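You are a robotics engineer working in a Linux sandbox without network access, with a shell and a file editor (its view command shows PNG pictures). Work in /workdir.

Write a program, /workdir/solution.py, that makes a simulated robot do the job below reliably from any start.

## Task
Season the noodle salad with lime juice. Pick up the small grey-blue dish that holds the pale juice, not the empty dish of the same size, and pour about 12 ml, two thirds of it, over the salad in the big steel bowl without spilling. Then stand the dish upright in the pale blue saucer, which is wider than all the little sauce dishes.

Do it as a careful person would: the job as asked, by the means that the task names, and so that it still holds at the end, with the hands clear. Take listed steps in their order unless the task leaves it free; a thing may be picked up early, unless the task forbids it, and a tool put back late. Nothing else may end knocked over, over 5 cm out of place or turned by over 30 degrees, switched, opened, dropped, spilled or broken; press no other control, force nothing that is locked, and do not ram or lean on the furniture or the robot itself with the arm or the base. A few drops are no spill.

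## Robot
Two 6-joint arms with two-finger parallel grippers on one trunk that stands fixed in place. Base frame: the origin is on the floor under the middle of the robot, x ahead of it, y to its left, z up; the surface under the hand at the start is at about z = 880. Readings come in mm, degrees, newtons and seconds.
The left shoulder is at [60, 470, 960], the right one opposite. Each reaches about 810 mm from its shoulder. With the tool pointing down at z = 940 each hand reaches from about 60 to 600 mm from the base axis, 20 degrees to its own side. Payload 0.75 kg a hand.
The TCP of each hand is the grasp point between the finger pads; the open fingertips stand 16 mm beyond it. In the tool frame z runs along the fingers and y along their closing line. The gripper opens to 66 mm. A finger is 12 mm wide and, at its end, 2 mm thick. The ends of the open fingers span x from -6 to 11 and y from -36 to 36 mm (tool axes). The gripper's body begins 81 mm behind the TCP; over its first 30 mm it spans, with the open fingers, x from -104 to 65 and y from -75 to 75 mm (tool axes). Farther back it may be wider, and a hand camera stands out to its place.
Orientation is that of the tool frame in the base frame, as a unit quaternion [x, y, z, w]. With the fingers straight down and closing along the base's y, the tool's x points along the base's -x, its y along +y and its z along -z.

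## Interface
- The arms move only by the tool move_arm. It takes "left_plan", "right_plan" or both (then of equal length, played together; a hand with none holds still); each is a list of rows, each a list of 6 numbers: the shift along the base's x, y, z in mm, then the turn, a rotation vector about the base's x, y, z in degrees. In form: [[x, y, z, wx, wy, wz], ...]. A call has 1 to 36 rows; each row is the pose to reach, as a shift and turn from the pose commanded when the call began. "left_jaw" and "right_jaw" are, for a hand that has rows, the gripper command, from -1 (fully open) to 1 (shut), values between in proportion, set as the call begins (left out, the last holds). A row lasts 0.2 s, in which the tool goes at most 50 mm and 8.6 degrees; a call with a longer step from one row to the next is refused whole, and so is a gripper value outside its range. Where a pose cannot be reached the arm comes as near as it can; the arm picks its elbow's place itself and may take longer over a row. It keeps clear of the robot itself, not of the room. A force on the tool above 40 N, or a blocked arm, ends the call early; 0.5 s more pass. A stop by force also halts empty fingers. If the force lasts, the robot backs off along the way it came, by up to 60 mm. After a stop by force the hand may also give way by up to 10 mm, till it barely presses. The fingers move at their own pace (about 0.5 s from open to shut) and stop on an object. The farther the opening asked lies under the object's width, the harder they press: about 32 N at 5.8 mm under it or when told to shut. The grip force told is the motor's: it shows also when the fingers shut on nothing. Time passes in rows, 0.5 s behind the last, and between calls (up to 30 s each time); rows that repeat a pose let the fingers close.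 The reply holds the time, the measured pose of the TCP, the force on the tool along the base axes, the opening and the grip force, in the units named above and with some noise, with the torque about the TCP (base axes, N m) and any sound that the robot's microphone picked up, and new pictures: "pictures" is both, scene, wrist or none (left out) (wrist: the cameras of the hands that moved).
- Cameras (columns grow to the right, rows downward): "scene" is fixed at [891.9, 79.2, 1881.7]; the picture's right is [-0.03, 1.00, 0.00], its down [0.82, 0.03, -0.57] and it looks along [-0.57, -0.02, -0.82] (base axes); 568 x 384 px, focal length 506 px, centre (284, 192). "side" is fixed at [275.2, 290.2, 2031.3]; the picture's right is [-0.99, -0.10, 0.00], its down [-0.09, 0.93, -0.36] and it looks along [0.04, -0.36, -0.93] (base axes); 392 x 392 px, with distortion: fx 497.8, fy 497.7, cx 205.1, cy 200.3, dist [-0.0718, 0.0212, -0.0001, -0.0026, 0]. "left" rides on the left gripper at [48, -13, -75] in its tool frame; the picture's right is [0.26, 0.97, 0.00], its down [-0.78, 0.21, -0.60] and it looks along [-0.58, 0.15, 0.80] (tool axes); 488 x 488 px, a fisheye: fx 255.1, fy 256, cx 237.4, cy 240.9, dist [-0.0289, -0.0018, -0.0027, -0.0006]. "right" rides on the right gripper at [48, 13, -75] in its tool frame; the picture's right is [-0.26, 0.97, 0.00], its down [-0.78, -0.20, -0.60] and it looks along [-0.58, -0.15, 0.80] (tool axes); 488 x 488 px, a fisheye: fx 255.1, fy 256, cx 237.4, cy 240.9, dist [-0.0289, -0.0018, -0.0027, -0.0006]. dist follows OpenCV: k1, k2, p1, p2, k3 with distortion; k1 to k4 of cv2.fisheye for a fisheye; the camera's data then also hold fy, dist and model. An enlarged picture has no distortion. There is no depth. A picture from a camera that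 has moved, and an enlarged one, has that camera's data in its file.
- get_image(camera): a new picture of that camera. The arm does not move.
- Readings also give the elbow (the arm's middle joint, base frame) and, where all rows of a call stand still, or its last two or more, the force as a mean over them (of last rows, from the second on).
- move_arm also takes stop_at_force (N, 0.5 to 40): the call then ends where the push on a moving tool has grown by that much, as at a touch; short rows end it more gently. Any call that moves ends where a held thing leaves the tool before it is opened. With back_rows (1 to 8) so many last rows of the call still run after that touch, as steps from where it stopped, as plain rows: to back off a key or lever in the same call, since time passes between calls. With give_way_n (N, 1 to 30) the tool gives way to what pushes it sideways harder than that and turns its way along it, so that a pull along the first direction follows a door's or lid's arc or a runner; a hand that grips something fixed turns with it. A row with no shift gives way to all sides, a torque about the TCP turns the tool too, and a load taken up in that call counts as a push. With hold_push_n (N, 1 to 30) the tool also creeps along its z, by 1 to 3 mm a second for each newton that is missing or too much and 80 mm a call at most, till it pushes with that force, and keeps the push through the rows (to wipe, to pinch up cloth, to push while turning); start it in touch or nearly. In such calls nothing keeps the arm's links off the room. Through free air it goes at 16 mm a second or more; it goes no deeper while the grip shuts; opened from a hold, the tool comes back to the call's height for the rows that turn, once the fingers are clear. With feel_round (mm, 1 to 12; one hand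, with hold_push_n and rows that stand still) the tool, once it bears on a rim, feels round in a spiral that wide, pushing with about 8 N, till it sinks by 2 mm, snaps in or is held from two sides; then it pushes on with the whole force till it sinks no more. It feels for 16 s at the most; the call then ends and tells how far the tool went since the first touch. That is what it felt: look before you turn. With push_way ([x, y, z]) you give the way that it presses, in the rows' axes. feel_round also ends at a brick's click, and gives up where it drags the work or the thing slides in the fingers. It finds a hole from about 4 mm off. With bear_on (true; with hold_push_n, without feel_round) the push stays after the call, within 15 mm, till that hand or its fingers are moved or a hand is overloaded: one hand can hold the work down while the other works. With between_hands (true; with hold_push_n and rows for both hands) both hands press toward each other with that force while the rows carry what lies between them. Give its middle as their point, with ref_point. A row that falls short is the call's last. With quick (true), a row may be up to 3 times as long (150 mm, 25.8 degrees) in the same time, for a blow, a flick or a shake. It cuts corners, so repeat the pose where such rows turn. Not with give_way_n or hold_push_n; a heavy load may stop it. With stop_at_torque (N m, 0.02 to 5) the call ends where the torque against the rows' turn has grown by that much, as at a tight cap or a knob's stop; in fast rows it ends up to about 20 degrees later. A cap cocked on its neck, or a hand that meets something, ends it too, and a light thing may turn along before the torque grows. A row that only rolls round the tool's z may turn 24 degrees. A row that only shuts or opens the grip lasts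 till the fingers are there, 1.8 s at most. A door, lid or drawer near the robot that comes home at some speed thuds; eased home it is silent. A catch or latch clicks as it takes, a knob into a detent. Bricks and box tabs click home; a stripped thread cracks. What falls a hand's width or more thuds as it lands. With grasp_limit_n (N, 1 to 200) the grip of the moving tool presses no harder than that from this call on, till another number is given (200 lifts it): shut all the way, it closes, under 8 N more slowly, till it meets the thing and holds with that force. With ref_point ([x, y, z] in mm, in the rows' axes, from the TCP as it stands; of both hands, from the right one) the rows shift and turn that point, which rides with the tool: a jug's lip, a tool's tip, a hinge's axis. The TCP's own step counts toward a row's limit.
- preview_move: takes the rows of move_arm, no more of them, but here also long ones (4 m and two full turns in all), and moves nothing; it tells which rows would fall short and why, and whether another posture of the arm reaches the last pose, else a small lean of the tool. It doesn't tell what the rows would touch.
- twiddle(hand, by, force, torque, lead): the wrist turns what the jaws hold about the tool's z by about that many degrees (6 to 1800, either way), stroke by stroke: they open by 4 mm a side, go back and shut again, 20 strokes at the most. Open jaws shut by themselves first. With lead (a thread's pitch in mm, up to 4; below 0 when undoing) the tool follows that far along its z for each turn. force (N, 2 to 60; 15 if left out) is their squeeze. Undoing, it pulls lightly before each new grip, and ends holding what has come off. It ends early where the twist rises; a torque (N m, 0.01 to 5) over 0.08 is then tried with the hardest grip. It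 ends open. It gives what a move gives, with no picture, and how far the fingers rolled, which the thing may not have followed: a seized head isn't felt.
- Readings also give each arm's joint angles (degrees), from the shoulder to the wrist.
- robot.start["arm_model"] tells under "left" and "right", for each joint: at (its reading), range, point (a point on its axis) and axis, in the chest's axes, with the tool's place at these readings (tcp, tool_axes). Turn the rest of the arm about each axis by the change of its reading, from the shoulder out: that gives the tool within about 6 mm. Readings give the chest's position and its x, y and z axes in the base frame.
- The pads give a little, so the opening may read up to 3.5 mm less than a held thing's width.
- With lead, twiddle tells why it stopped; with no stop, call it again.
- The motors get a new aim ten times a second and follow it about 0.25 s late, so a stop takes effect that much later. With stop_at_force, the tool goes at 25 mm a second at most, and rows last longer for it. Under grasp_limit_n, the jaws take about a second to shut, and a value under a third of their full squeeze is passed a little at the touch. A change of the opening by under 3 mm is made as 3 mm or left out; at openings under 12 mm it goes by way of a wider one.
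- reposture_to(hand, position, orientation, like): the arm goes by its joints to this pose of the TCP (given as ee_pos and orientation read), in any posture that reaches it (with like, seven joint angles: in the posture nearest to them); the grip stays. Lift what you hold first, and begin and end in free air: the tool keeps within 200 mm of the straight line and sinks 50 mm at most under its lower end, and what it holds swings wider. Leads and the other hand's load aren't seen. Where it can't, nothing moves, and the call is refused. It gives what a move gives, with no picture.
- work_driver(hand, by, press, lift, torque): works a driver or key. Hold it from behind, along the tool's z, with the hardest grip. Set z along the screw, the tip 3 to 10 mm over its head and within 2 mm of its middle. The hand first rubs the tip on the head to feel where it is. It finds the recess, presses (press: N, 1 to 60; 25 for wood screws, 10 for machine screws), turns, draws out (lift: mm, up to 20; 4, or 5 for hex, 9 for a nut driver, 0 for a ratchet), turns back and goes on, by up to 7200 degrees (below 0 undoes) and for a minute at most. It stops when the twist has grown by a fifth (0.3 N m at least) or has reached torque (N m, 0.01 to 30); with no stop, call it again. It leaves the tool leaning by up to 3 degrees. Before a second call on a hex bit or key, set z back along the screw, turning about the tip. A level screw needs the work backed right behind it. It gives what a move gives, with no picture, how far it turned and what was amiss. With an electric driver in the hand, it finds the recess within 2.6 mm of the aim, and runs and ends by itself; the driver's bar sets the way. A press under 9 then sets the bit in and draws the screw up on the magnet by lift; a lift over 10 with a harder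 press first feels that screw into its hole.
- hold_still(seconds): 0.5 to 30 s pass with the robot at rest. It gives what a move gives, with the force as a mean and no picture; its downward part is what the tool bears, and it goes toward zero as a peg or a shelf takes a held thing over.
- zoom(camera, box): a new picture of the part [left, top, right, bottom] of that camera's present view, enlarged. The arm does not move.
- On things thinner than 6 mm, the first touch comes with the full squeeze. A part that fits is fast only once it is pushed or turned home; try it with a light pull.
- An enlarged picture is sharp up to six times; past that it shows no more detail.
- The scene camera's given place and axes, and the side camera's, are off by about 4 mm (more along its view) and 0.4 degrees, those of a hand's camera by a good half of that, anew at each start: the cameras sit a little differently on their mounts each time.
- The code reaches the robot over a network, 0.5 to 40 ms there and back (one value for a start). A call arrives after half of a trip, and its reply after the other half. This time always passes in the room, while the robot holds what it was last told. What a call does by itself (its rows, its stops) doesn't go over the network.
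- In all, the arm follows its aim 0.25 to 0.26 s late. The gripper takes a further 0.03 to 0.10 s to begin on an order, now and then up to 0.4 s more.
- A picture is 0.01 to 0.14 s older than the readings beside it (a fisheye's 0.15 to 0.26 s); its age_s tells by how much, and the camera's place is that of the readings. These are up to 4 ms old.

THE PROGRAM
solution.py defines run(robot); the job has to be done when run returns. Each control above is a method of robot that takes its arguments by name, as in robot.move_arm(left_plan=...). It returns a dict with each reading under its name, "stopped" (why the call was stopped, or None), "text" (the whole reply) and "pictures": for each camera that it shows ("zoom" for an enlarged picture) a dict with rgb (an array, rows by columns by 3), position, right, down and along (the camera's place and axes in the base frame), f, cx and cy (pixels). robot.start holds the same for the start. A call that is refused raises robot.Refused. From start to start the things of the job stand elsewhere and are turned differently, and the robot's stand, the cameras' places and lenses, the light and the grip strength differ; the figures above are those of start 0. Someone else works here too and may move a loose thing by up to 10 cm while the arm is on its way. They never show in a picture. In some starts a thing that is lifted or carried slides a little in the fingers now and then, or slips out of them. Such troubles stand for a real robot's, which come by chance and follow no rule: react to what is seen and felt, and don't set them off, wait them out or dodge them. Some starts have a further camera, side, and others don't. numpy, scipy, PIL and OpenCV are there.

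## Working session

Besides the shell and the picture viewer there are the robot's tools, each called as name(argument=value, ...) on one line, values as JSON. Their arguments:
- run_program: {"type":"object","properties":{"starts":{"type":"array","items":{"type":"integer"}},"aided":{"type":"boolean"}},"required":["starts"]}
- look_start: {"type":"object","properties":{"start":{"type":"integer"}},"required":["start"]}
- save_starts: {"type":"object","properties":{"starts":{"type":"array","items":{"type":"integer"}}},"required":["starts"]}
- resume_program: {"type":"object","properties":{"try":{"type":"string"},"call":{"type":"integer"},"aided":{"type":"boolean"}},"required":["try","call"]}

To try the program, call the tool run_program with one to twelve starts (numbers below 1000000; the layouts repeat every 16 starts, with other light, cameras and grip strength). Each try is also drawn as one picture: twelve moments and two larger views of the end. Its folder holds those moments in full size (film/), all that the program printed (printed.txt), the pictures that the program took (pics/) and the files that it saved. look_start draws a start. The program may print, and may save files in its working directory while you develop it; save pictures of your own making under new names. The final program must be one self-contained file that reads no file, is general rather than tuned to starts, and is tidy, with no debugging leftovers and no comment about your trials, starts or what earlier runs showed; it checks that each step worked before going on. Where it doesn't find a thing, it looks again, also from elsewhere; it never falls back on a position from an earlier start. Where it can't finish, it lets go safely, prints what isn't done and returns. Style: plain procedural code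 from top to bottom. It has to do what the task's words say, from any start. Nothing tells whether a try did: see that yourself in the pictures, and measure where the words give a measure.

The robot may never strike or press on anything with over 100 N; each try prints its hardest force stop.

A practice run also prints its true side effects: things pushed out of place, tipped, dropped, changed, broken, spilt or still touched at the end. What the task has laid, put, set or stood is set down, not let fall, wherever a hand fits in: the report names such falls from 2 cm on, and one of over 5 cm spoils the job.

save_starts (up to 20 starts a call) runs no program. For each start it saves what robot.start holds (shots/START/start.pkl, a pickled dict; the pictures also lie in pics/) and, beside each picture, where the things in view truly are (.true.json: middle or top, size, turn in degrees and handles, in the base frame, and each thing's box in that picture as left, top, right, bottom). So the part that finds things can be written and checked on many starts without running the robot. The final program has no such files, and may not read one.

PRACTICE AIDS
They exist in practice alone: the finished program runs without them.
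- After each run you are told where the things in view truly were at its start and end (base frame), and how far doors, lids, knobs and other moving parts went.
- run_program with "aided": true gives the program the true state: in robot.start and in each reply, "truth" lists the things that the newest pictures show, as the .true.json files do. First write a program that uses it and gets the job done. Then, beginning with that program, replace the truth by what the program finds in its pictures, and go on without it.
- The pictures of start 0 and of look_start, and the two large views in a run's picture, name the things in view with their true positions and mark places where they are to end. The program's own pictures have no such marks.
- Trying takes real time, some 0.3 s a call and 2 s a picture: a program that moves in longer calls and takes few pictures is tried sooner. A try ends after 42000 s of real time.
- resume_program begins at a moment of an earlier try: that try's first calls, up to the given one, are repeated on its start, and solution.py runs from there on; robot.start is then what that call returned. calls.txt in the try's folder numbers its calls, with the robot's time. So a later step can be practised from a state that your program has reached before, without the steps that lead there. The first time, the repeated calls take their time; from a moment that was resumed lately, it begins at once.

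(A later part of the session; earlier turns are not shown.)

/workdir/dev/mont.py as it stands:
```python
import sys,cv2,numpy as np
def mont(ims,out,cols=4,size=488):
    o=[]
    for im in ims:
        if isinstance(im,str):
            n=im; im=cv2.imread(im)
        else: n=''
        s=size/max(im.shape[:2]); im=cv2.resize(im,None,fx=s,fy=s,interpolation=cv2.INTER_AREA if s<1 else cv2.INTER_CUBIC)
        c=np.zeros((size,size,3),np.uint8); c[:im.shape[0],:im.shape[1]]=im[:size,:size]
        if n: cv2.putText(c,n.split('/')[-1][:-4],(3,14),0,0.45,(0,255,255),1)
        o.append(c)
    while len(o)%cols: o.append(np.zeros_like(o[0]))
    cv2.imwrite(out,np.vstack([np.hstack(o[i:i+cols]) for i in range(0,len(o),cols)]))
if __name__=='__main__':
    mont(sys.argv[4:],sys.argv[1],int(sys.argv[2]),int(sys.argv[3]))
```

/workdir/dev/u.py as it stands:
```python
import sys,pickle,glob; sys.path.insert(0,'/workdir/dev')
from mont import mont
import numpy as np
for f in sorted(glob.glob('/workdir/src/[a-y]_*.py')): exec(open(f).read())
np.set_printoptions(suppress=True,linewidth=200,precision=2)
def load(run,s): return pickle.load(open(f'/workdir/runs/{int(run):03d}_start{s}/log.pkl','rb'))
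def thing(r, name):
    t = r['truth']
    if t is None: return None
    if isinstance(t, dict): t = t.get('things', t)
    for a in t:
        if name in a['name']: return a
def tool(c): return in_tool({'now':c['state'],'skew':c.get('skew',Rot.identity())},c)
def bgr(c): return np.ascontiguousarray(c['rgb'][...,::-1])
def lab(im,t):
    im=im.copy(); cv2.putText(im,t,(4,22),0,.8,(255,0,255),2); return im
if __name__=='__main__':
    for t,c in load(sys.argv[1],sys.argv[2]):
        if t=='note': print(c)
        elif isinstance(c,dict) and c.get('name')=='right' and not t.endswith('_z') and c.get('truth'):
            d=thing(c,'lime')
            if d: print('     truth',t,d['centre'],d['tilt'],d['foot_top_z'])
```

run_program(starts=[115,116,117,118,119,120,121,122,123,124,125,126], aided=false)

```text
start 115: the program ran to its end; ended at 110 s after 93 calls; force stops 0; side effects: none; picture: runs/022_start115/film.png
truly, at the start (base frame, mm): grey-blue dish of lime juice middle [419.0, -222.0, 893.0], turned 57.0 degrees; big steel salad bowl middle [360.0, 20.0, 929.0], turned -90.0 degrees; saucer top [555.0, -269.0, 884.0], turned -90.0 degrees; slice of tomato middle [307.0, -58.0, 926.0], turned -90.0 degrees; strip of chilli middle [285.0, -26.0, 918.0], turned -78.0 degrees; slice of tomato middle [313.0, -32.0, 914.0], turned -92.0 degrees; strip of chilli middle [369.0, -59.0, 909.0], turned -73.0 degrees; pinch of chopped herbs middle [328.0, -43.0, 903.0], turned -90.0 degrees; slice of tomato middle [335.0, -21.0, 917.0], turned -91.0 degrees; pinch of chopped herbs middle [366.0, -46.0, 903.0], turned -90.0 degrees; pinch of chopped herbs middle [304.0, -24.0, 903.0], turned -90.0 degrees; pinch of chopped herbs middle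 [345.0, -20.0, 903.0], turned -91.0 degrees; strip of chilli middle [370.0, -14.0, 913.0], turned -83.0 degrees; strip of chilli middle [391.0, -6.0, 922.0], turned -90.0 degrees; slice of tomato middle [285.0, 24.0, 921.0], turned -80.0 degrees; pinch of chopped herbs middle [402.0, -38.0, 903.0], turned -90.0 degrees
truly, at the end (base frame, mm): grey-blue dish of lime juice middle [558.0, -270.0, 898.0], turned -16.0 degrees; big steel salad bowl middle [360.0, 20.0, 929.0], turned -90.0 degrees; saucer top [555.0, -269.0, 884.0], turned -90.0 degrees; pale blue saucer middle [555.0, -269.0, 891.0], turned -90.0 degrees; half onion middle [634.0, -165.0, 895.0], turned -90.0 degrees; strip of chilli middle [683.0, -268.0, 896.0], turned -88.0 degrees; lilac dish of chilli strips middle [684.0, -278.0, 890.0], turned -90.0 degrees; strip of chilli middle [690.0, -271.0, 895.0], turned -89.0 degrees; strip of chilli middle [707.0, -283.0, 901.0], turned -90.0 degrees; strip of chilli middle [707.0, -287.0, 899.0], turned -91.0 degrees; crumb of minced pork middle [371.0, -63.0, 912.0], turned -92.0 degrees; half onion middle [626.0, -74.0, 895.0], turned -90.0 degrees; strip of chilli middle [363.0, -59.0, 911.0], turned -64.0 degrees; pinch of chopped herbs middle [405.0, -38.0, 903.0], turned -88.0 degrees; pinch of chopped herbs middle [358.0, -43.0, 925.0], turned -93.0 degrees; pinch of chopped herbs middle [370.0, -46.0, 903.0], turned -89.0 degrees
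Poured about 57% of the juice over the salad.
The dish stands in the saucer.

start 116: the program ran to its end; ended at 112 s after 93 calls; force stops 0; side effects: none; picture: runs/022_start116/film.png
truly, at the start (base frame, mm): grey-blue dish of lime juice middle [351.0, -346.0, 893.0], turned 131.0 degrees; big steel salad bowl middle [360.0, 20.0, 929.0], turned -90.0 degrees; saucer top [555.0, -269.0, 884.0], turned -90.0 degrees; pale blue saucer middle [555.0, -269.0, 891.0], turned -90.0 degrees; slice of tomato middle [307.0, -58.0, 926.0], turned -90.0 degrees; slice of tomato middle [313.0, -32.0, 914.0], turned -92.0 degrees; pinch of chopped herbs middle [328.0, -43.0, 903.0], turned -90.0 degrees; pinch of chopped herbs middle [366.0, -46.0, 903.0], turned -90.0 degrees
truly, at the end (base frame, mm): grey-blue dish of lime juice middle [556.0, -269.0, 898.0], turned 56.0 degrees; big steel salad bowl middle [360.0, 20.0, 929.0], turned -90.0 degrees; saucer top [555.0, -269.0, 884.0], turned -90.0 degrees; pale blue saucer middle [555.0, -269.0, 891.0], turned -90.0 degrees; strip of chilli middle [683.0, -268.0, 896.0], turned -88.0 degrees; half onion middle [634.0, -165.0, 895.0], turned -90.0 degrees; lilac dish of chilli strips middle [684.0, -278.0, 890.0], turned -90.0 degrees; strip of chilli middle [690.0, -271.0, 895.0], turned -89.0 degrees; strip of chilli middle [707.0, -283.0, 901.0], turned -90.0 degrees; strip of chilli middle [707.0, -287.0, 899.0], turned -91.0 degrees; crumb of minced pork middle [373.0, -59.0, 911.0], turned -84.0 degrees; half onion middle [626.0, -74.0, 895.0], turned -90.0 degrees; strip of chilli middle [370.0, -53.0, 909.0], turned -58.0 degrees; crumb of minced pork middle [384.0, -41.0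, 912.0], turned -52.0 degrees; pinch of chopped herbs middle [404.0, -37.0, 903.0], turned -88.0 degrees; pinch of chopped herbs middle [367.0, -46.0, 903.0], turned -90.0 degrees
Poured about 63% of the juice over the salad.
The dish stands in the saucer.

start 117: the program ran to its end; ended at 306 s after 254 calls; force stops 0; side effects: none; picture: runs/022_start117/film.png
truly, at the start (base frame, mm): grey-blue dish of lime juice middle [335.0, -281.0, 893.0], turned -12.0 degrees; big steel salad bowl middle [360.0, 20.0, 929.0], turned -90.0 degrees; saucer top [555.0, -269.0, 884.0], turned -90.0 degrees; slice of tomato middle [307.0, -58.0, 926.0], turned -90.0 degrees; crumb of minced pork middle [372.0, -62.0, 914.0], turned -87.0 degrees; crumb of minced pork middle [361.0, -57.0, 911.0], turned -86.0 degrees; strip of chilli middle [369.0, -59.0, 909.0], turned -73.0 degrees; crumb of minced pork middle [352.0, -54.0, 910.0], turned -90.0 degrees; slice of tomato middle [313.0, -32.0, 914.0], turned -92.0 degrees; strip of chilli middle [285.0, -26.0, 918.0], turned -78.0 degrees; pinch of chopped herbs middle [328.0, -43.0, 903.0], turned -90.0 degrees; pinch of chopped herbs middle [366.0, -46.0, 903.0], turned -90.0 degrees; crumb of minced pork middle [382.0, -43.0, 911.0], turned -90.0 degrees; slice of tomato middle [335.0, -21.0, 917.0], turned -91.0 degrees; pale blue saucer middle [555.0, -269.0, 891.0], turned -90.0 degrees; pinch of chopped herbs middle [304.0, -24.0, 903.0], turned -90.0 degrees
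truly, at the end (base frame, mm): grey-blue dish of lime juice middle [552.0, -268.0, 898.0], turned -79.0 degrees; big steel salad bowl middle [360.0, 20.0, 929.0], turned -90.0 degrees; saucer top [555.0, -269.0, 884.0], turned -90.0 degrees; pale blue saucer middle [555.0, -269.0, 891.0], turned -90.0 degrees; half onion middle [634.0, -165.0, 895.0], turned -90.0 degrees; strip of chilli middle [683.0, -268.0, 896.0], turned -88.0 degrees; lilac dish of chilli strips middle [684.0, -278.0, 890.0], turned -90.0 degrees; strip of chilli middle [690.0, -271.0, 895.0], turned -89.0 degrees; strip of chilli middle [707.0, -283.0, 901.0], turned -90.0 degrees; strip of chilli middle [707.0, -287.0, 899.0], turned -91.0 degrees; crumb of minced pork middle [371.0, -61.0, 912.0], turned -84.0 degrees; crumb of minced pork middle [398.0, -45.0, 912.0], turned -33.0 degrees; strip of chilli middle [365.0, -54.0, 910.0], turned -65.0 degrees; half onion middle [626.0, -74.0, 895.0], turned -90.0 degrees; pinch of chopped herbs middle [404.0, -41.0, 904.0], turned -90.0 degrees; crumb of minced pork middle [358.0, -52.0, 911.0], turned -105.0 degrees
Poured about 67% of the juice over the salad.
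The dish stands in the saucer.

start 118: the program ran to its end; ended at 111 s after 93 calls; force stops 0; side effects: chilli strip was pushed out of place; chilli strip was pushed out of place; herbs was pushed out of place; tomato slice was pushed out of place; herbs was pushed out of place; tomato slice was pushed out of place; picture: runs/022_start118/film.png
truly, at the start (base frame, mm): grey-blue dish of lime juice middle [321.0, -335.0, 893.0], turned -172.0 degrees; big steel salad bowl middle [360.0, 20.0, 929.0], turned -90.0 degrees; saucer top [555.0, -269.0, 884.0], turned -90.0 degrees; slice of tomato middle [307.0, -58.0, 926.0], turned -90.0 degrees; crumb of minced pork middle [372.0, -62.0, 914.0], turned -87.0 degrees; crumb of minced pork middle [361.0, -57.0, 911.0], turned -86.0 degrees; crumb of minced pork middle [352.0, -54.0, 910.0], turned -90.0 degrees; strip of chilli middle [369.0, -59.0, 909.0], turned -73.0 degrees; slice of tomato middle [313.0, -32.0, 914.0], turned -92.0 degrees; strip of chilli middle [285.0, -26.0, 918.0], turned -78.0 degrees; pinch of chopped herbs middle [328.0, -43.0, 903.0], turned -90.0 degrees; pinch of chopped herbs middle [366.0, -46.0, 903.0], turned -90.0 degrees; crumb of minced pork middle [382.0, -43.0, 911.0], turned -90.0 degrees; slice of tomato middle [335.0, -21.0, 917.0], turned -91.0 degrees; pinch of chopped herbs middle [304.0, -24.0, 903.0], turned -90.0 degrees; pinch of chopped herbs middle [345.0, -20.0, 903.0], turned -91.0 degrees
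truly, at the end (base frame, mm): grey-blue dish of lime juice middle [553.0, -271.0, 898.0], turned 130.0 degrees; big steel salad bowl middle [360.0, 20.0, 929.0], turned -90.0 degrees; saucer top [553.0, -271.0, 884.0], turned -91.0 degrees; pale blue saucer middle [553.0, -271.0, 891.0], turned -91.0 degrees; half onion middle [634.0, -165.0, 895.0], turned -90.0 degrees; strip of chilli middle [683.0, -268.0, 896.0], turned -88.0 degrees; lilac dish of chilli strips middle [684.0, -278.0, 890.0], turned -90.0 degrees; strip of chilli middle [690.0, -271.0, 895.0], turned -89.0 degrees; strip of chilli middle [707.0, -283.0, 901.0], turned -90.0 degrees; strip of chilli middle [707.0, -287.0, 899.0], turned -91.0 degrees; crumb of minced pork middle [379.0, -61.0, 913.0], turned 169.0 degrees; half onion middle [626.0, -74.0, 895.0], turned -90.0 degrees; strip of chilli middle [372.0, -57.0, 912.0], turned -24.0 degrees; crumb of minced pork middle [367.0, -52.0, 910.0], turned -86.0 degrees; crumb of minced pork middle [393.0, -37.0, 911.0], turned -6.0 degrees; pinch of chopped herbs middle [403.0, -40.0, 904.0], turned -90.0 degrees
Poured about 58% of the juice over the salad.
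The dish stands in the saucer.

start 119: the program ran to its end; ended at 110 s after 93 calls; force stops 0; side effects: none; picture: runs/022_start119/film.png
truly, at the start (base frame, mm): grey-blue dish of lime juice middle [300.0, -156.0, 893.0], turned 78.0 degrees; big steel salad bowl middle [360.0, 70.0, 929.0], turned -90.0 degrees; saucer top [555.0, -219.0, 884.0], turned -90.0 degrees; slice of tomato middle [307.0, -8.0, 926.0], turned -90.0 degrees; crumb of minced pork middle [372.0, -12.0, 914.0], turned -87.0 degrees; crumb of minced pork middle [361.0, -7.0, 911.0], turned -86.0 degrees; crumb of minced pork middle [352.0, -4.0, 910.0], turned -90.0 degrees; strip of chilli middle [369.0, -9.0, 909.0], turned -73.0 degrees; slice of tomato middle [313.0, 18.0, 914.0], turned -92.0 degrees; strip of chilli middle [285.0, 24.0, 918.0], turned -78.0 degrees; pinch of chopped herbs middle [328.0, 7.0, 903.0], turned -90.0 degrees; pinch of chopped herbs middle [366.0, 4.0, 903.0], turned -90.0 degrees; crumb of minced pork middle [382.0, 7.0, 911.0], turned -90.0 degrees; slice of tomato middle [335.0, 29.0, 917.0], turned -91.0 degrees; pinch of chopped herbs middle [304.0, 26.0, 903.0], turned -90.0 degrees; pinch of chopped herbs middle [345.0, 30.0, 903.0], turned -91.0 degrees
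truly, at the end (base frame, mm): grey-blue dish of lime juice middle [553.0, -220.0, 898.0], turned 35.0 degrees; big steel salad bowl middle [360.0, 70.0, 929.0], turned -90.0 degrees; saucer top [553.0, -221.0, 884.0], turned -90.0 degrees; pale blue saucer middle [553.0, -221.0, 891.0], turned -90.0 degrees; strip of chilli middle [683.0, -218.0, 896.0], turned -88.0 degrees; half onion middle [634.0, -115.0, 895.0], turned -90.0 degrees; lilac dish of chilli strips middle [684.0, -227.0, 890.0], turned -90.0 degrees; strip of chilli middle [690.0, -220.0, 895.0], turned -89.0 degrees; strip of chilli middle [707.0, -233.0, 901.0], turned -90.0 degrees; strip of chilli middle [707.0, -237.0, 899.0], turned -91.0 degrees; half onion middle [626.0, -24.0, 895.0], turned -90.0 degrees; crumb of minced pork middle [369.0, -10.0, 912.0], turned -70.0 degrees; crumb of minced pork middle [393.0, 7.0, 917.0], turned -113.0 degrees; pinch of chopped herbs middle [411.0, 8.0, 911.0], turned -90.0 degrees; strip of chilli middle [366.0, -3.0, 912.0], turned -65.0 degrees; top drawer middle [439.0, -115.0, 764.0], slid to 0.0 (shut 0.0, open 475.0)
truly, parts that move: top drawer slides from 0 (shut) to 475 (open) mm: 0 at the start, 0 to 0 on the way, 0 at the end
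Poured about 66% of the juice over the salad.
The dish stands in the saucer.

start 120: the program ran to its end; ended at 115 s after 96 calls; force stops 0; side effects: none; picture: runs/022_start120/film.png
truly, at the start (base frame, mm): grey-blue dish of lime juice middle [394.0, -148.0, 893.0], turned 19.0 degrees; big steel salad bowl middle [360.0, 70.0, 929.0], turned -90.0 degrees; saucer top [555.0, -219.0, 884.0], turned -90.0 degrees; slice of tomato middle [307.0, -8.0, 926.0], turned -90.0 degrees; crumb of minced pork middle [372.0, -12.0, 914.0], turned -87.0 degrees; strip of chilli middle [369.0, -9.0, 909.0], turned -73.0 degrees; slice of tomato middle [313.0, 18.0, 914.0], turned -92.0 degrees; strip of chilli middle [285.0, 24.0, 918.0], turned -78.0 degrees; pinch of chopped herbs middle [328.0, 7.0, 903.0], turned -90.0 degrees; pinch of chopped herbs middle [366.0, 4.0, 903.0], turned -90.0 degrees; slice of tomato middle [335.0, 29.0, 917.0], turned -91.0 degrees; pinch of chopped herbs middle [304.0, 26.0, 903.0], turned -90.0 degrees; crumb of minced pork middle [289.0, 47.0, 910.0], turned -89.0 degrees; pinch of chopped herbs middle [345.0, 30.0, 903.0], turned -91.0 degrees; strip of chilli middle [370.0, 36.0, 913.0], turned -83.0 degrees; pinch of chopped herbs middle [402.0, 12.0, 903.0], turned -90.0 degrees
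truly, at the end (base frame, mm): grey-blue dish of lime juice middle [560.0, -216.0, 898.0], turned -51.0 degrees; big steel salad bowl middle [360.0, 70.0, 929.0], turned -90.0 degrees; saucer top [555.0, -219.0, 884.0], turned -90.0 degrees; pale blue saucer middle [555.0, -219.0, 891.0], turned -90.0 degrees; strip of chilli middle [683.0, -218.0, 896.0], turned -88.0 degrees; half onion middle [634.0, -115.0, 895.0], turned -90.0 degrees; lilac dish of chilli strips middle [684.0, -228.0, 890.0], turned -90.0 degrees; strip of chilli middle [690.0, -221.0, 895.0], turned -89.0 degrees; strip of chilli middle [707.0, -233.0, 901.0], turned -90.0 degrees; strip of chilli middle [707.0, -237.0, 899.0], turned -91.0 degrees; crumb of minced pork middle [368.0, -13.0, 911.0], turned 44.0 degrees; half onion middle [626.0, -24.0, 895.0], turned -90.0 degrees; strip of chilli middle [374.0, -6.0, 910.0], turned 90.0 degrees; pinch of chopped herbs middle [405.0, 10.0, 904.0], turned -92.0 degrees; red cutting mat middle [630.0, -14.0, 881.0], turned -92.0 degrees; pinch of chopped herbs middle [369.0, 4.0, 903.0], turned -90.0 degrees
Poured about 62% of the juice over the salad.
The dish stands in the saucer.

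start 121: the program ran to its end; ended at 112 s after 93 calls; force stops 0; side effects: none; picture: runs/022_start121/film.png
truly, at the start (base frame, mm): grey-blue dish of lime juice middle [422.0, -161.0, 893.0], turned 101.0 degrees; big steel salad bowl middle [360.0, 120.0, 929.0], turned -90.0 degrees; saucer top [555.0, -169.0, 884.0], turned -90.0 degrees; slice of tomato middle [307.0, 42.0, 926.0], turned -90.0 degrees; strip of chilli middle [285.0, 74.0, 918.0], turned -78.0 degrees; crumb of minced pork middle [372.0, 38.0, 914.0], turned -87.0 degrees; crumb of minced pork middle [361.0, 43.0, 911.0], turned -86.0 degrees; slice of tomato middle [313.0, 68.0, 914.0], turned -92.0 degrees; crumb of minced pork middle [352.0, 46.0, 910.0], turned -90.0 degrees; strip of chilli middle [369.0, 41.0, 909.0], turned -73.0 degrees; pinch of chopped herbs middle [328.0, 57.0, 903.0], turned -90.0 degrees; slice of tomato middle [335.0, 79.0, 917.0], turned -91.0 degrees; pinch of chopped herbs middle [366.0, 54.0, 903.0], turned -90.0 degrees; pinch of chopped herbs middle [304.0, 76.0, 903.0], turned -90.0 degrees; pinch of chopped herbs middle [345.0, 80.0, 903.0], turned -91.0 degrees; strip of chilli middle [370.0, 86.0, 913.0], turned -83.0 degrees
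truly, at the end (base frame, mm): grey-blue dish of lime juice middle [556.0, -168.0, 898.0], turned 42.0 degrees; big steel salad bowl middle [360.0, 120.0, 929.0], turned -90.0 degrees; saucer top [555.0, -169.0, 884.0], turned -90.0 degrees; pale blue saucer middle [555.0, -169.0, 891.0], turned -90.0 degrees; strip of chilli middle [683.0, -168.0, 896.0], turned -88.0 degrees; half onion middle [634.0, -65.0, 895.0], turned -90.0 degrees; lilac dish of chilli strips middle [684.0, -178.0, 890.0], turned -90.0 degrees; strip of chilli middle [690.0, -171.0, 895.0], turned -89.0 degrees; strip of chilli middle [707.0, -183.0, 901.0], turned -90.0 degrees; strip of chilli middle [707.0, -187.0, 899.0], turned -91.0 degrees; half onion middle [626.0, 26.0, 895.0], turned -90.0 degrees; crumb of minced pork middle [372.0, 41.0, 910.0], turned -88.0 degrees; pinch of chopped herbs middle [406.0, 57.0, 909.0], turned -67.0 degrees; strip of chilli middle [362.0, 43.0, 909.0], turned 88.0 degrees; pinch of chopped herbs middle [349.0, 44.0, 919.0], turned -42.0 degrees; crumb of minced pork middle [370.0, 54.0, 910.0], turned -122.0 degrees
Poured about 67% of the juice over the salad.
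The dish stands in the saucer.

start 122: the program ran to its end; ended at 112 s after 96 calls; force stops 0; side effects: none; picture: runs/022_start122/film.png
truly, at the start (base frame, mm): grey-blue dish of lime juice middle [286.0, -82.0, 893.0], turned 154.0 degrees; big steel salad bowl middle [360.0, 120.0, 929.0], turned -90.0 degrees; saucer top [555.0, -169.0, 884.0], turned -90.0 degrees; slice of tomato middle [307.0, 42.0, 926.0], turned -90.0 degrees; strip of chilli middle [285.0, 74.0, 918.0], turned -78.0 degrees; crumb of minced pork middle [372.0, 38.0, 914.0], turned -87.0 degrees; crumb of minced pork middle [361.0, 43.0, 911.0], turned -86.0 degrees; crumb of minced pork middle [352.0, 46.0, 910.0], turned -90.0 degrees; slice of tomato middle [313.0, 68.0, 914.0], turned -92.0 degrees; strip of chilli middle [369.0, 41.0, 909.0], turned -73.0 degrees; pinch of chopped herbs middle [328.0, 57.0, 903.0], turned -90.0 degrees; slice of tomato middle [335.0, 79.0, 917.0], turned -91.0 degrees; pinch of chopped herbs middle [366.0, 54.0, 903.0], turned -90.0 degrees; crumb of minced pork middle [382.0, 57.0, 911.0], turned -90.0 degrees; pinch of chopped herbs middle [304.0, 76.0, 903.0], turned -90.0 degrees; pinch of chopped herbs middle [345.0, 80.0, 903.0], turned -91.0 degrees
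truly, at the end (base frame, mm): grey-blue dish of lime juice middle [557.0, -170.0, 898.0], turned 127.0 degrees; big steel salad bowl middle [360.0, 120.0, 929.0], turned -90.0 degrees; saucer top [555.0, -169.0, 884.0], turned -90.0 degrees; pale blue saucer middle [555.0, -169.0, 891.0], turned -90.0 degrees; strip of chilli middle [683.0, -168.0, 896.0], turned -88.0 degrees; half onion middle [634.0, -65.0, 895.0], turned -90.0 degrees; lilac dish of chilli strips middle [684.0, -177.0, 890.0], turned -90.0 degrees; strip of chilli middle [690.0, -170.0, 895.0], turned -89.0 degrees; strip of chilli middle [707.0, -183.0, 901.0], turned -90.0 degrees; strip of chilli middle [707.0, -187.0, 899.0], turned -91.0 degrees; crumb of minced pork middle [372.0, 35.0, 914.0], turned -137.0 degrees; strip of chilli middle [369.0, 40.0, 911.0], turned -68.0 degrees; half onion middle [626.0, 26.0, 895.0], turned -90.0 degrees; crumb of minced pork middle [367.0, 45.0, 910.0], turned 4.0 degrees; crumb of minced pork middle [373.0, 48.0, 910.0], turned -168.0 degrees; pinch of chopped herbs middle [402.0, 59.0, 904.0], turned -91.0 degrees
Poured about 57% of the juice over the salad.
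The dish stands in the saucer.

start 123: the program ran to its end; ended at 115 s after 96 calls; force stops 0; side effects: none; picture: runs/022_start123/film.png
truly, at the start (base frame, mm): grey-blue dish of lime juice middle [482.0, -290.0, 893.0], turned 88.0 degrees; big steel salad bowl middle [410.0, 20.0, 929.0], turned -90.0 degrees; saucer top [605.0, -269.0, 884.0], turned -90.0 degrees; slice of tomato middle [357.0, -58.0, 926.0], turned -90.0 degrees; strip of chilli middle [335.0, -26.0, 918.0], turned -78.0 degrees; slice of tomato middle [363.0, -32.0, 914.0], turned -92.0 degrees; crumb of minced pork middle [422.0, -62.0, 914.0], turned -87.0 degrees; strip of chilli middle [419.0, -59.0, 909.0], turned -73.0 degrees; pinch of chopped herbs middle [378.0, -43.0, 903.0], turned -90.0 degrees; slice of tomato middle [385.0, -21.0, 917.0], turned -91.0 degrees; pinch of chopped herbs middle [354.0, -24.0, 903.0], turned -90.0 degrees; pinch of chopped herbs middle [416.0, -46.0, 903.0], turned -90.0 degrees; slice of tomato middle [335.0, 24.0, 921.0], turned -80.0 degrees; pinch of chopped herbs middle [333.0, 10.0, 917.0], turned -88.0 degrees; pinch of chopped herbs middle [395.0, -20.0, 903.0], turned -91.0 degrees; strip of chilli middle [420.0, -14.0, 913.0], turned -83.0 degrees
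truly, at the end (base frame, mm): grey-blue dish of lime juice middle [607.0, -269.0, 898.0], turned 7.0 degrees; big steel salad bowl middle [410.0, 20.0, 929.0], turned -90.0 degrees; saucer top [605.0, -269.0, 884.0], turned -90.0 degrees; pale blue saucer middle [605.0, -269.0, 891.0], turned -90.0 degrees; half onion middle [684.0, -165.0, 895.0], turned -90.0 degrees; strip of chilli middle [733.0, -268.0, 896.0], turned -88.0 degrees; lilac dish of chilli strips middle [734.0, -278.0, 890.0], turned -90.0 degrees; strip of chilli middle [740.0, -271.0, 895.0], turned -89.0 degrees; strip of chilli middle [757.0, -283.0, 901.0], turned -90.0 degrees; strip of chilli middle [757.0, -287.0, 899.0], turned -91.0 degrees; crumb of minced pork middle [428.0, -60.0, 910.0], turned -108.0 degrees; pinch of chopped herbs middle [423.0, -52.0, 924.0], turned 163.0 degrees; strip of chilli middle [424.0, -56.0, 910.0], turned 94.0 degrees; half onion middle [676.0, -74.0, 895.0], turned -90.0 degrees; pinch of chopped herbs middle [454.0, -40.0, 904.0], turned -91.0 degrees; slice of tomato middle [415.0, -42.0, 916.0], turned -161.0 degrees
Poured about 62% of the juice over the salad.
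The dish stands in the saucer.

start 124: the program ran to its end; ended at 111 s after 94 calls; force stops 0; side effects: none; picture: runs/022_start124/film.png
truly, at the start (base frame, mm): grey-blue dish of lime juice middle [464.0, -142.0, 893.0], turned 178.0 degrees; big steel salad bowl middle [410.0, 70.0, 929.0], turned -90.0 degrees; saucer top [605.0, -219.0, 884.0], turned -90.0 degrees; slice of tomato middle [357.0, -8.0, 926.0], turned -90.0 degrees; strip of chilli middle [335.0, 24.0, 918.0], turned -78.0 degrees; slice of tomato middle [363.0, 18.0, 914.0], turned -92.0 degrees; crumb of minced pork middle [411.0, -7.0, 911.0], turned -86.0 degrees; crumb of minced pork middle [422.0, -12.0, 914.0], turned -87.0 degrees; strip of chilli middle [419.0, -9.0, 909.0], turned -73.0 degrees; pinch of chopped herbs middle [378.0, 7.0, 903.0], turned -90.0 degrees; slice of tomato middle [385.0, 29.0, 917.0], turned -91.0 degrees; pinch of chopped herbs middle [354.0, 26.0, 903.0], turned -90.0 degrees; pinch of chopped herbs middle [416.0, 4.0, 903.0], turned -90.0 degrees; pinch of chopped herbs middle [395.0, 30.0, 903.0], turned -91.0 degrees; slice of tomato middle [335.0, 74.0, 921.0], turned -80.0 degrees; pinch of chopped herbs middle [333.0, 60.0, 917.0], turned -88.0 degrees
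truly, at the end (base frame, mm): grey-blue dish of lime juice middle [597.0, -222.0, 898.0], turned 104.0 degrees; big steel salad bowl middle [410.0, 70.0, 929.0], turned -90.0 degrees; saucer top [598.0, -223.0, 884.0], turned -90.0 degrees; pale blue saucer middle [598.0, -223.0, 891.0], turned -90.0 degrees; strip of chilli middle [733.0, -218.0, 896.0], turned -88.0 degrees; half onion middle [684.0, -115.0, 895.0], turned -90.0 degrees; lilac dish of chilli strips middle [734.0, -227.0, 890.0], turned -90.0 degrees; strip of chilli middle [740.0, -220.0, 895.0], turned -89.0 degrees; strip of chilli middle [757.0, -233.0, 901.0], turned -90.0 degrees; strip of chilli middle [757.0, -237.0, 899.0], turned -91.0 degrees; half onion middle [676.0, -24.0, 895.0], turned -90.0 degrees; crumb of minced pork middle [421.0, -10.0, 910.0], turned 116.0 degrees; crumb of minced pork middle [412.0, -13.0, 911.0], turned -35.0 degrees; pinch of chopped herbs middle [458.0, 7.0, 910.0], turned -106.0 degrees; strip of chilli middle [413.0, -4.0, 909.0], turned 72.0 degrees; strip of chilli middle [429.0, 6.0, 910.0], turned -63.0 degrees
Poured about 55% of the juice over the salad.
The dish stands in the saucer.

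start 125: the program ran to its end; ended at 109 s after 93 calls; force stops 0; side effects: none; picture: runs/022_start125/film.png
truly, at the start (base frame, mm): grey-blue dish of lime juice middle [432.0, -116.0, 893.0], turned 44.0 degrees; big steel salad bowl middle [360.0, 120.0, 929.0], turned -90.0 degrees; saucer top [555.0, -169.0, 884.0], turned -90.0 degrees; slice of tomato middle [307.0, 42.0, 926.0], turned -90.0 degrees; strip of chilli middle [285.0, 74.0, 918.0], turned -78.0 degrees; slice of tomato middle [313.0, 68.0, 914.0], turned -92.0 degrees; strip of chilli middle [369.0, 41.0, 909.0], turned -73.0 degrees; pinch of chopped herbs middle [328.0, 57.0, 903.0], turned -90.0 degrees; slice of tomato middle [335.0, 79.0, 917.0], turned -91.0 degrees; pinch of chopped herbs middle [366.0, 54.0, 903.0], turned -90.0 degrees; pinch of chopped herbs middle [304.0, 76.0, 903.0], turned -90.0 degrees; pinch of chopped herbs middle [345.0, 80.0, 903.0], turned -91.0 degrees; strip of chilli middle [370.0, 86.0, 913.0], turned -83.0 degrees; slice of tomato middle [285.0, 124.0, 921.0], turned -80.0 degrees; pinch of chopped herbs middle [283.0, 110.0, 917.0], turned -88.0 degrees; pinch of chopped herbs middle [402.0, 62.0, 903.0], turned -90.0 degrees
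truly, at the end (base frame, mm): grey-blue dish of lime juice middle [554.0, -170.0, 898.0], turned -27.0 degrees; big steel salad bowl middle [360.0, 120.0, 929.0], turned -90.0 degrees; saucer top [553.0, -171.0, 884.0], turned -90.0 degrees; pale blue saucer middle [553.0, -171.0, 891.0], turned -90.0 degrees; strip of chilli middle [683.0, -168.0, 896.0], turned -88.0 degrees; lilac dish of chilli strips middle [684.0, -178.0, 890.0], turned -90.0 degrees; strip of chilli middle [690.0, -171.0, 895.0], turned -89.0 degrees; half onion middle [634.0, -65.0, 895.0], turned -90.0 degrees; strip of chilli middle [707.0, -183.0, 901.0], turned -90.0 degrees; strip of chilli middle [707.0, -187.0, 899.0], turned -91.0 degrees; half onion middle [626.0, 26.0, 895.0], turned -90.0 degrees; crumb of minced pork middle [371.0, 40.0, 911.0], turned -81.0 degrees; strip of chilli middle [368.0, 46.0, 909.0], turned -59.0 degrees; red cutting mat middle [630.0, 36.0, 881.0], turned -92.0 degrees; pinch of chopped herbs middle [402.0, 63.0, 903.0], turned -89.0 degrees; strip of chilli middle [427.0, 77.0, 909.0], turned -104.0 degrees
Poured about 63% of the juice over the salad.
The dish stands in the saucer.

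start 126: the program ran to its end; ended at 113 s after 94 calls; force stops 0; side effects: none; picture: runs/022_start126/film.png
truly, at the start (base frame, mm): grey-blue dish of lime juice middle [405.0, -246.0, 893.0], turned -94.0 degrees; big steel salad bowl middle [410.0, 70.0, 929.0], turned -90.0 degrees; saucer top [605.0, -219.0, 884.0], turned -90.0 degrees; slice of tomato middle [357.0, -8.0, 926.0], turned -90.0 degrees; crumb of minced pork middle [422.0, -12.0, 914.0], turned -87.0 degrees; strip of chilli middle [419.0, -9.0, 909.0], turned -73.0 degrees; slice of tomato middle [363.0, 18.0, 914.0], turned -92.0 degrees; strip of chilli middle [335.0, 24.0, 918.0], turned -78.0 degrees; pinch of chopped herbs middle [378.0, 7.0, 903.0], turned -90.0 degrees; pinch of chopped herbs middle [416.0, 4.0, 903.0], turned -90.0 degrees; slice of tomato middle [385.0, 29.0, 917.0], turned -91.0 degrees; pale blue saucer middle [605.0, -219.0, 891.0], turned -90.0 degrees; pinch of chopped herbs middle [354.0, 26.0, 903.0], turned -90.0 degrees; pinch of chopped herbs middle [395.0, 30.0, 903.0], turned -91.0 degrees; pinch of chopped herbs middle [452.0, 12.0, 903.0], turned -90.0 degrees; slice of tomato middle [407.0, 142.0, 915.0], turned -88.0 degrees
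truly, at the end (base frame, mm): grey-blue dish of lime juice middle [606.0, -220.0, 898.0], turned -165.0 degrees; big steel salad bowl middle [410.0, 70.0, 929.0], turned -90.0 degrees; saucer top [605.0, -219.0, 884.0], turned -90.0 degrees; pale blue saucer middle [605.0, -219.0, 891.0], turned -90.0 degrees; strip of chilli middle [733.0, -218.0, 896.0], turned -88.0 degrees; half onion middle [684.0, -115.0, 895.0], turned -90.0 degrees; lilac dish of chilli strips middle [734.0, -228.0, 890.0], turned -90.0 degrees; strip of chilli middle [740.0, -221.0, 895.0], turned -89.0 degrees; strip of chilli middle [757.0, -233.0, 901.0], turned -90.0 degrees; strip of chilli middle [757.0, -237.0, 899.0], turned -91.0 degrees; crumb of minced pork middle [422.0, -12.0, 913.0], turned -79.0 degrees; half onion middle [676.0, -24.0, 895.0], turned -90.0 degrees; strip of chilli middle [420.0, -8.0, 909.0], turned -71.0 degrees; crumb of minced pork middle [433.0, 8.0, 911.0], turned -86.0 degrees; pinch of chopped herbs middle [453.0, 12.0, 903.0], turned -90.0 degrees; red cutting mat middle [680.0, -14.0, 881.0], turned -92.0 degrees
Poured about 69% of the juice over the salad.
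The dish stands in the saucer.
```

```bash
cd /workdir; cd dev; python3 s.py 22 | sed 's/| END.*| END/| END/' | cut -c1-330
```

```text
== 22/115 Poured about 57% of the juice over the salad.
The dish stands in the saucer.
  depth sh18 in18 ti14 le13 wa14 do14
  tilt 12 18 25 30 33 | minq 0.41 | locs 6
   LEFT [9.2 9.4 9.2] of 21.3 at 0.7 looks 3 | END [ 2.5 -1.2 -0.2] tilt 1.8 q 0.87 juice [8.039, 0.033] of 21.3
== 22/116 Poured about 63% of the juice over the salad.
The dish stands in the saucer.
  depth sh20 in19 15 ti14 le13 wa-1 do1
  tilt 12 18 25 29 32 | minq 0.43 | locs 6
   LEFT [7.8 7.8 7.9] of 21.3 at 0.9 looks 3 | END [ 0.7 -0.3 -0.4] tilt 1.7 q 0.72 juice [7.022, 0.035] of 21.3
== 22/117 Poured about 67% of the juice over the salad.
The dish stands in the saucer.
  depth sh19 in19 11 ba10 sh17 in17 11 ba11 sh20 in19 14 ba14 sh18 in18 13 ba12 sh20 in19 16 ti16 le16 wa14 10 do10 8
  tilt 12 19 26 30 34 | minq 0.44 | locs 19
   ! the dish slid in the fingers | ! the dish slid in the fingers | ! the dish slid in the fingers | ! the dish slid in the fingers | LEFT [7.1 7. 6.8] of 21.1 at 1.0 looks 3 | END [-2.5 0.7 -1.1] tilt 0.5 q 0.81 juice [7.188, 0.029] of 21.1
== 22/118 Poured about 58% of the juice over the salad.
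The dish stands in the saucer.
  depth sh18 in18 ti18 le17 wa18 do18
  tilt 11 18 25 29 33 | minq 0.48 | locs 6
   LEFT [9. 9. 9.] of 21.3 at 0.8 looks 3 | END [ 0.6 0.1 -0.6] tilt 2.0 q 0.67 juice [7.574, 0.038] of 21.3
== 22/119 Poured about 66% of the juice over the salad.
The dish stands in the saucer.
  depth sh19 in19 ti20 le19 wa19 do20
  tilt 12 18 25 30 34 | minq 0.49 | locs 6
   LEFT [7.1 7.1 7.2] of 21.1 at 1.4 looks 3 | END [-0.3 0.6 -0.4] tilt 1.6 q 0.72 juice [6.741, 0.037] of 21.1
== 22/120 Poured about 62% of the juice over the salad.
The dish stands in the saucer.
  depth sh19 in18 ti18 21 18 le18 wa14 10 do2
  tilt 9 19 25 29 33 | minq 0.42 | locs 6
   LEFT [8. 8. 7.8] of 21.3 at 0.7 looks 3 | END [ 5. 3.6 -0.7] tilt 2.5 q 0.74 juice [7.699, 0.033] of 21.3
== 22/121 Poured about 67% of the juice over the salad.
The dish stands in the saucer.
  depth sh20 in20 ti19 17 le16 wa8 do8
  tilt 13 18 27 30 33 | minq 0.44 | locs 6
   LEFT [7.4 6.8 7. ] of 21.3 at 0.9 looks 3 | END [ 1. 1.5 -0.6] tilt 2.2 q 0.80 juice [7.332, 0.03] of 21.3
== 22/122 Poured about 57% of the juice over the salad.
The dish stands in the saucer.
  depth sh17 in17 ti17 le11 wa11 do11
  tilt 11 19 26 30 33 | minq 0.42 | locs 6
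   LEFT [9.2 9.2 9.2] of 21.3 at 2.3 looks 3 | END [ 2.1 -0.4 -0.5] tilt 1.7 q 0.65 juice [8.404, 0.033] of 21.3
== 22/123 Poured about 62% of the juice over the salad.
The dish stands in the saucer.
  depth sh20 in19 ti18 le20 wa11 2 do2
  tilt 12 18 25 30 32 | minq 0.37 | locs 6
   LEFT [8.3 8.2 8.2] of 21.3 at 0.6 looks 3 | END [ 2.2 -0.1 0. ] tilt 1.6 q 0.86 juice [8.117, 0.027] of 21.3
== 22/124 Poured about 55% of the juice over the salad.
The dish stands in the saucer.
  depth sh20 in19 ti18 le18 wa14 do15
  tilt 12 18 25 30 35 | minq 0.39 | locs 6
   LEFT [9.5 9.6 9.6] of 21.3 at 0.7 looks 3 | END [-0. 0.9 -0.5] tilt 1.7 q 0.87 juice [7.382, 0.04] of 21.3
== 22/125 Poured about 63% of the juice over the salad.
The dish stands in the saucer.
  depth sh20 in20 ti20 le20 wa20 do20
  tilt 12 18 25 30 32 | minq 0.52 | locs 6
   LEFT [7.9 7.9 7.9] of 21.3 at 0.3 looks 3 | END [ 0.6 1.6 -0.1] tilt 1.8 q 0.74 juice [7.5, 0.039] of 21.3
== 22/126 Poured about 69% of the juice over the salad.
The dish stands in the saucer.
  depth sh20 in19 16 ti15 le16 wa11 do12
  tilt 12 19 26 31 34 | minq 0.51 | locs 6
   LEFT [6.7 6.7 6.5] of 21.3 at 1.0 looks 3 | END [ 1.4 -1.1 -0.6] tilt 1.6 q 0.62 juice [6.385, 0.03] of 21.3
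```

View /workdir/runs/022_start118/film.png

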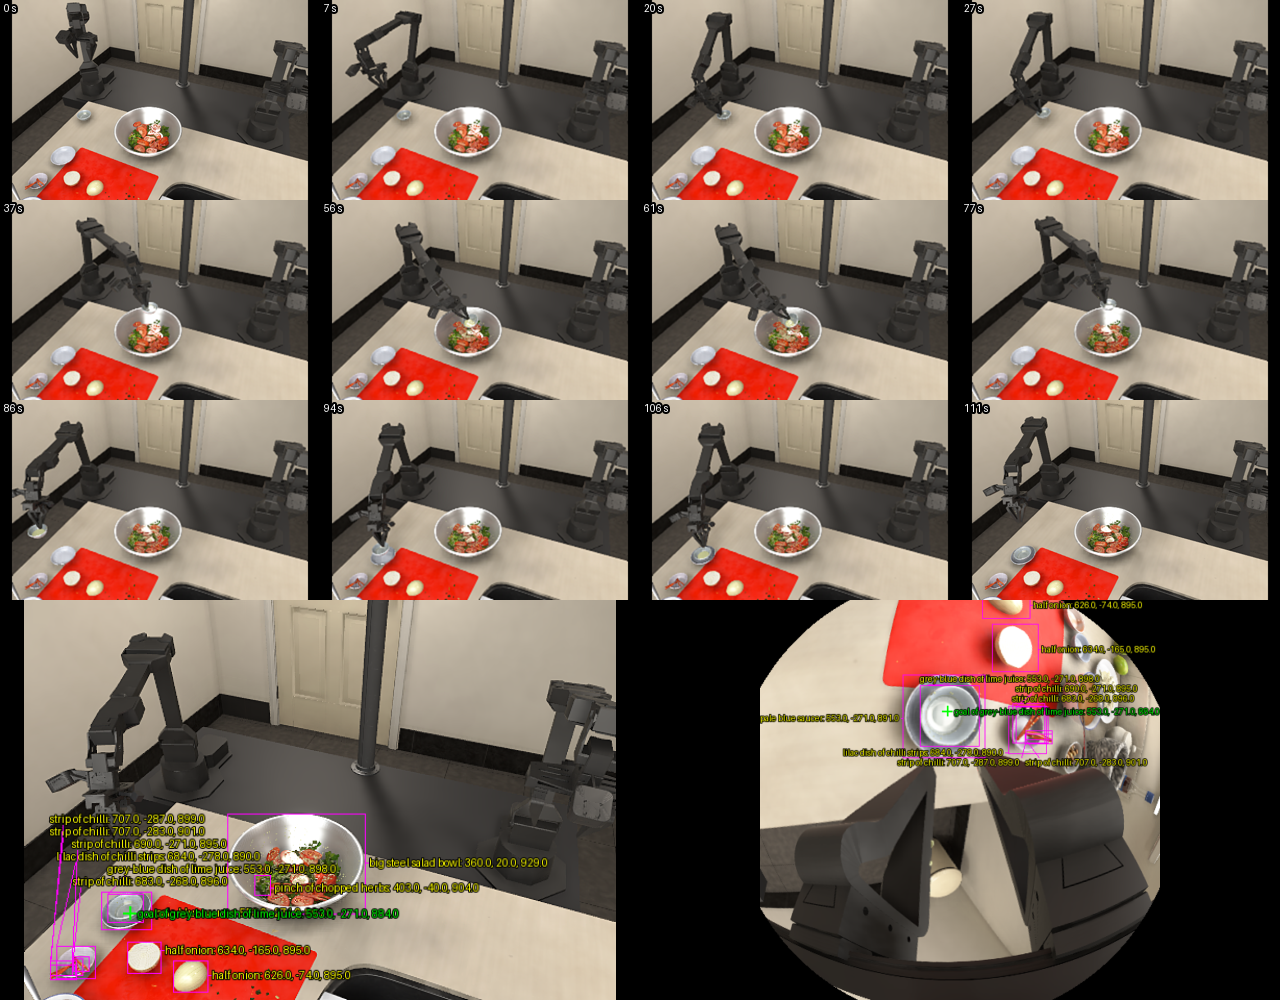

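```bash
cd /workdir/dev; python3 u.py 22 118 2>/dev/null | sed -n '/insist/,/LEFT/p' | tail -42 | cut -c1-170; python3 - <<'E'
from u import *
o=[]
for s in (118,116):
    L=load(22,s)
    for t,c in L:
        if t=='tip': o.append(lab(cv2.resize(bgr(c)[0:300,90:390],(600,600),interpolation=cv2.INTER_CUBIC),f"{s} {c['state']['time_s']}"))
print(len(o))
mont(o,'m.png',7,260)
E
```

```text
  insist C [ 2.5 26.8 12.3] n [-0.004  0.435 -0.9  ] q 0.95 depth 17.5 w 3.0
t 30.9 move [ 320.5 -362.6 1029.9] err [ 0.3 -0.4  0.4 -0.2 -0.2 -0.3] F [2.7, 1.1, -10.4] w 3.0 
  insist C [ 2.7 26.8 12.1] n [ 0.003  0.444 -0.896] q 0.93 depth 18.0 w 3.0
t 37.5 move [ 294.3  -34.4 1043.6] err [-1.5  2.3 -7.2 -1.  -0.1  0.2] F [-6.8, -14.7, -6.9] w 3.0 
  coarse [366.7   7.1 972.5] tilt 2.3 q 0.76
  insist C [ 3.  26.8 13.2] n [ 0.016  0.436 -0.9  ] q 0.92 depth 16.6 w 3.0
t 40.7 move [301.5 -20.2 997.5] err [-1.6  0.7 -2.1 -0.1  0.3 -0.5] F [-2.1, -0.3, 4.0] w 3.0 
  tip C [ 3.  27.  11.9] n [ 0.007  0.443 -0.897] q 0.84 depth 18.2 w 3.0
  bowl [366.5   9.6 974.8] tilt 0.3 q 0.62
t 45.3 move [302.2 -19.8 980.9] err [ 1.4 -0.4  1.4 -0.1 -0.5  0.2] F [1.1, 0.9, 5.0] w 3.0 
  tip C [ 3.3 26.9 12. ] n [ 0.007  0.439 -0.899] q 0.78 depth 17.9 w 3.0
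  bowl [365.5  11.5 975. ] tilt 1.0 q 0.52
  POUR asked 12.0 tilt 11.1 tv 5.8 k 0.05 left 1.00
t 50.2 move [302.7 -19.5 977.7] err [-0.8  0.  -1.5  0.   0.1  0.4] F [2.0, 2.8, 4.9] w 3.0 
  tip C [ 2.9 26.7 12.1] n [ 0.008  0.438 -0.899] q 0.74 depth 17.9 w 3.0
  bowl [365.5  11.7 976.4] tilt 0.8 q 0.48
  POUR asked 18.1 tilt 17.8 tv 17.6 k 0.07 left 1.00
t 56.4 move [303.2 -19.3 979.7] err [ 0.1 -0.7  0.  -0.1 -0.  -0.1] F [-4.4, -3.2, 2.2] w 3.0 
  tip C [ 2.6 26.9 12. ] n [ 0.003  0.437 -0.9  ] q 0.72 depth 17.9 w 3.0
  bowl [363.6  14.8 977.4] tilt 0.1 q 0.51
  POUR asked 24.8 tilt 25.0 tv 9.2 k 0.12 left 0.72
t 61.5 move [302.7 -18.2 980.9] err [ 0.7  1.4  1.5  0.3 -0.3  0.1] F [-9.8, -8.4, -1.0] w 3.0 
  tip C [ 2.9 26.7 12.2] n [ 0.011  0.436 -0.9  ] q 0.72 depth 17.6 w 3.0
  bowl [361.2  17.3 977.8] tilt 0.5 q 0.51
  POUR asked 29.7 tilt 29.4 tv 5.8 k 0.17 left 0.45
t 65.9 move [302.1 -16.9 981.5] err [ 2.   0.4  1.3  0.5 -0.2 -0.2] F [-4.1, -2.3, 2.0] w 3.0 
  tip C [ 2.7 26.8 11.7] n [ 0.01   0.438 -0.899] q 0.71 depth 18.3 w 3.0
  bowl [361.1  17.8 978.1] tilt 0.2 q 0.56
  POUR asked 32.4 tilt 32.6 tv 5.1 k 0.17 left 0.40
t 71.6 move [297.7 -13.2 995.1] err [-1.5 -1.6 -4.1 -1.2  0.7 -0.2] F [-6.4, -14.9, -6.1] w 3.0 
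  tip C [ 2.9 27.  12.2] n [ 0.003  0.442 -0.897] q 0.86 depth 17.9 w 3.0
  bowl [366.6  10.  976.4] tilt 0.6 q 0.61
t 74.6 move [ 276.4  -47.6 1045.4] err [-0.4  0.8 -7.2 -0.7  0.7 -0.1] F [8.0, 12.9, 0.5] w 3.0 
  left C [ 3.1 26.8 12.7] n [ 0.002  0.438 -0.899] q 0.79 depth 17.3 w 3.0
  left C [ 3.1 26.8 12.6] n [ 0.001  0.438 -0.899] q 0.78 depth 17.3 w 3.0
  left C [ 3.1 26.8 12.8] n [ 0.003  0.438 -0.899] q 0.78 depth 17.2 w 3.0
  LEFT [9. 9. 9.] of 21.3 at 0.8 looks 3
14
```

View /workdir/dev/m.png

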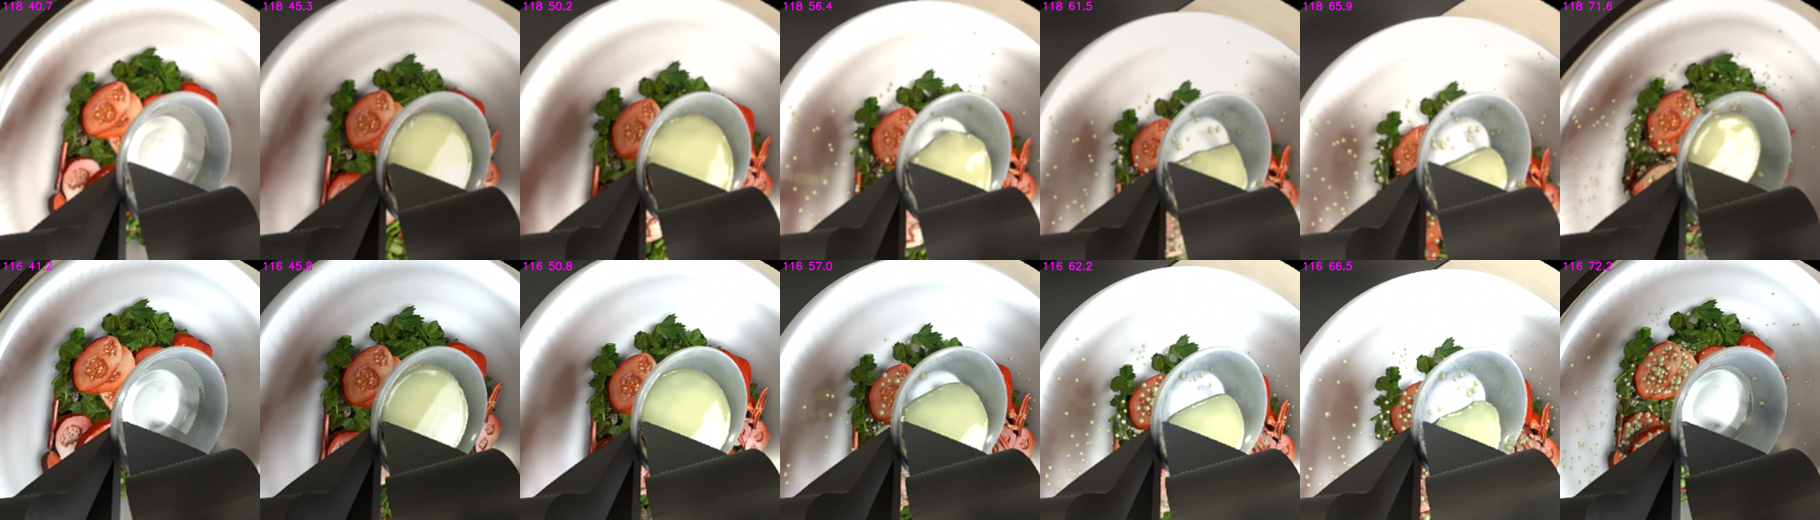

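```bash
cd /workdir/dev; python3 - <<'E'
from u import *
o=[]
for s in range(115,127):
    L=load(22,s)
    c=[c for t,c in L if t.startswith('end_bowl')][-1]
    o.append(lab(bgr(c),f"{s} {c['name']}"))
mont(o,'m.png',4,420)
E
```

```text
(no output)
```

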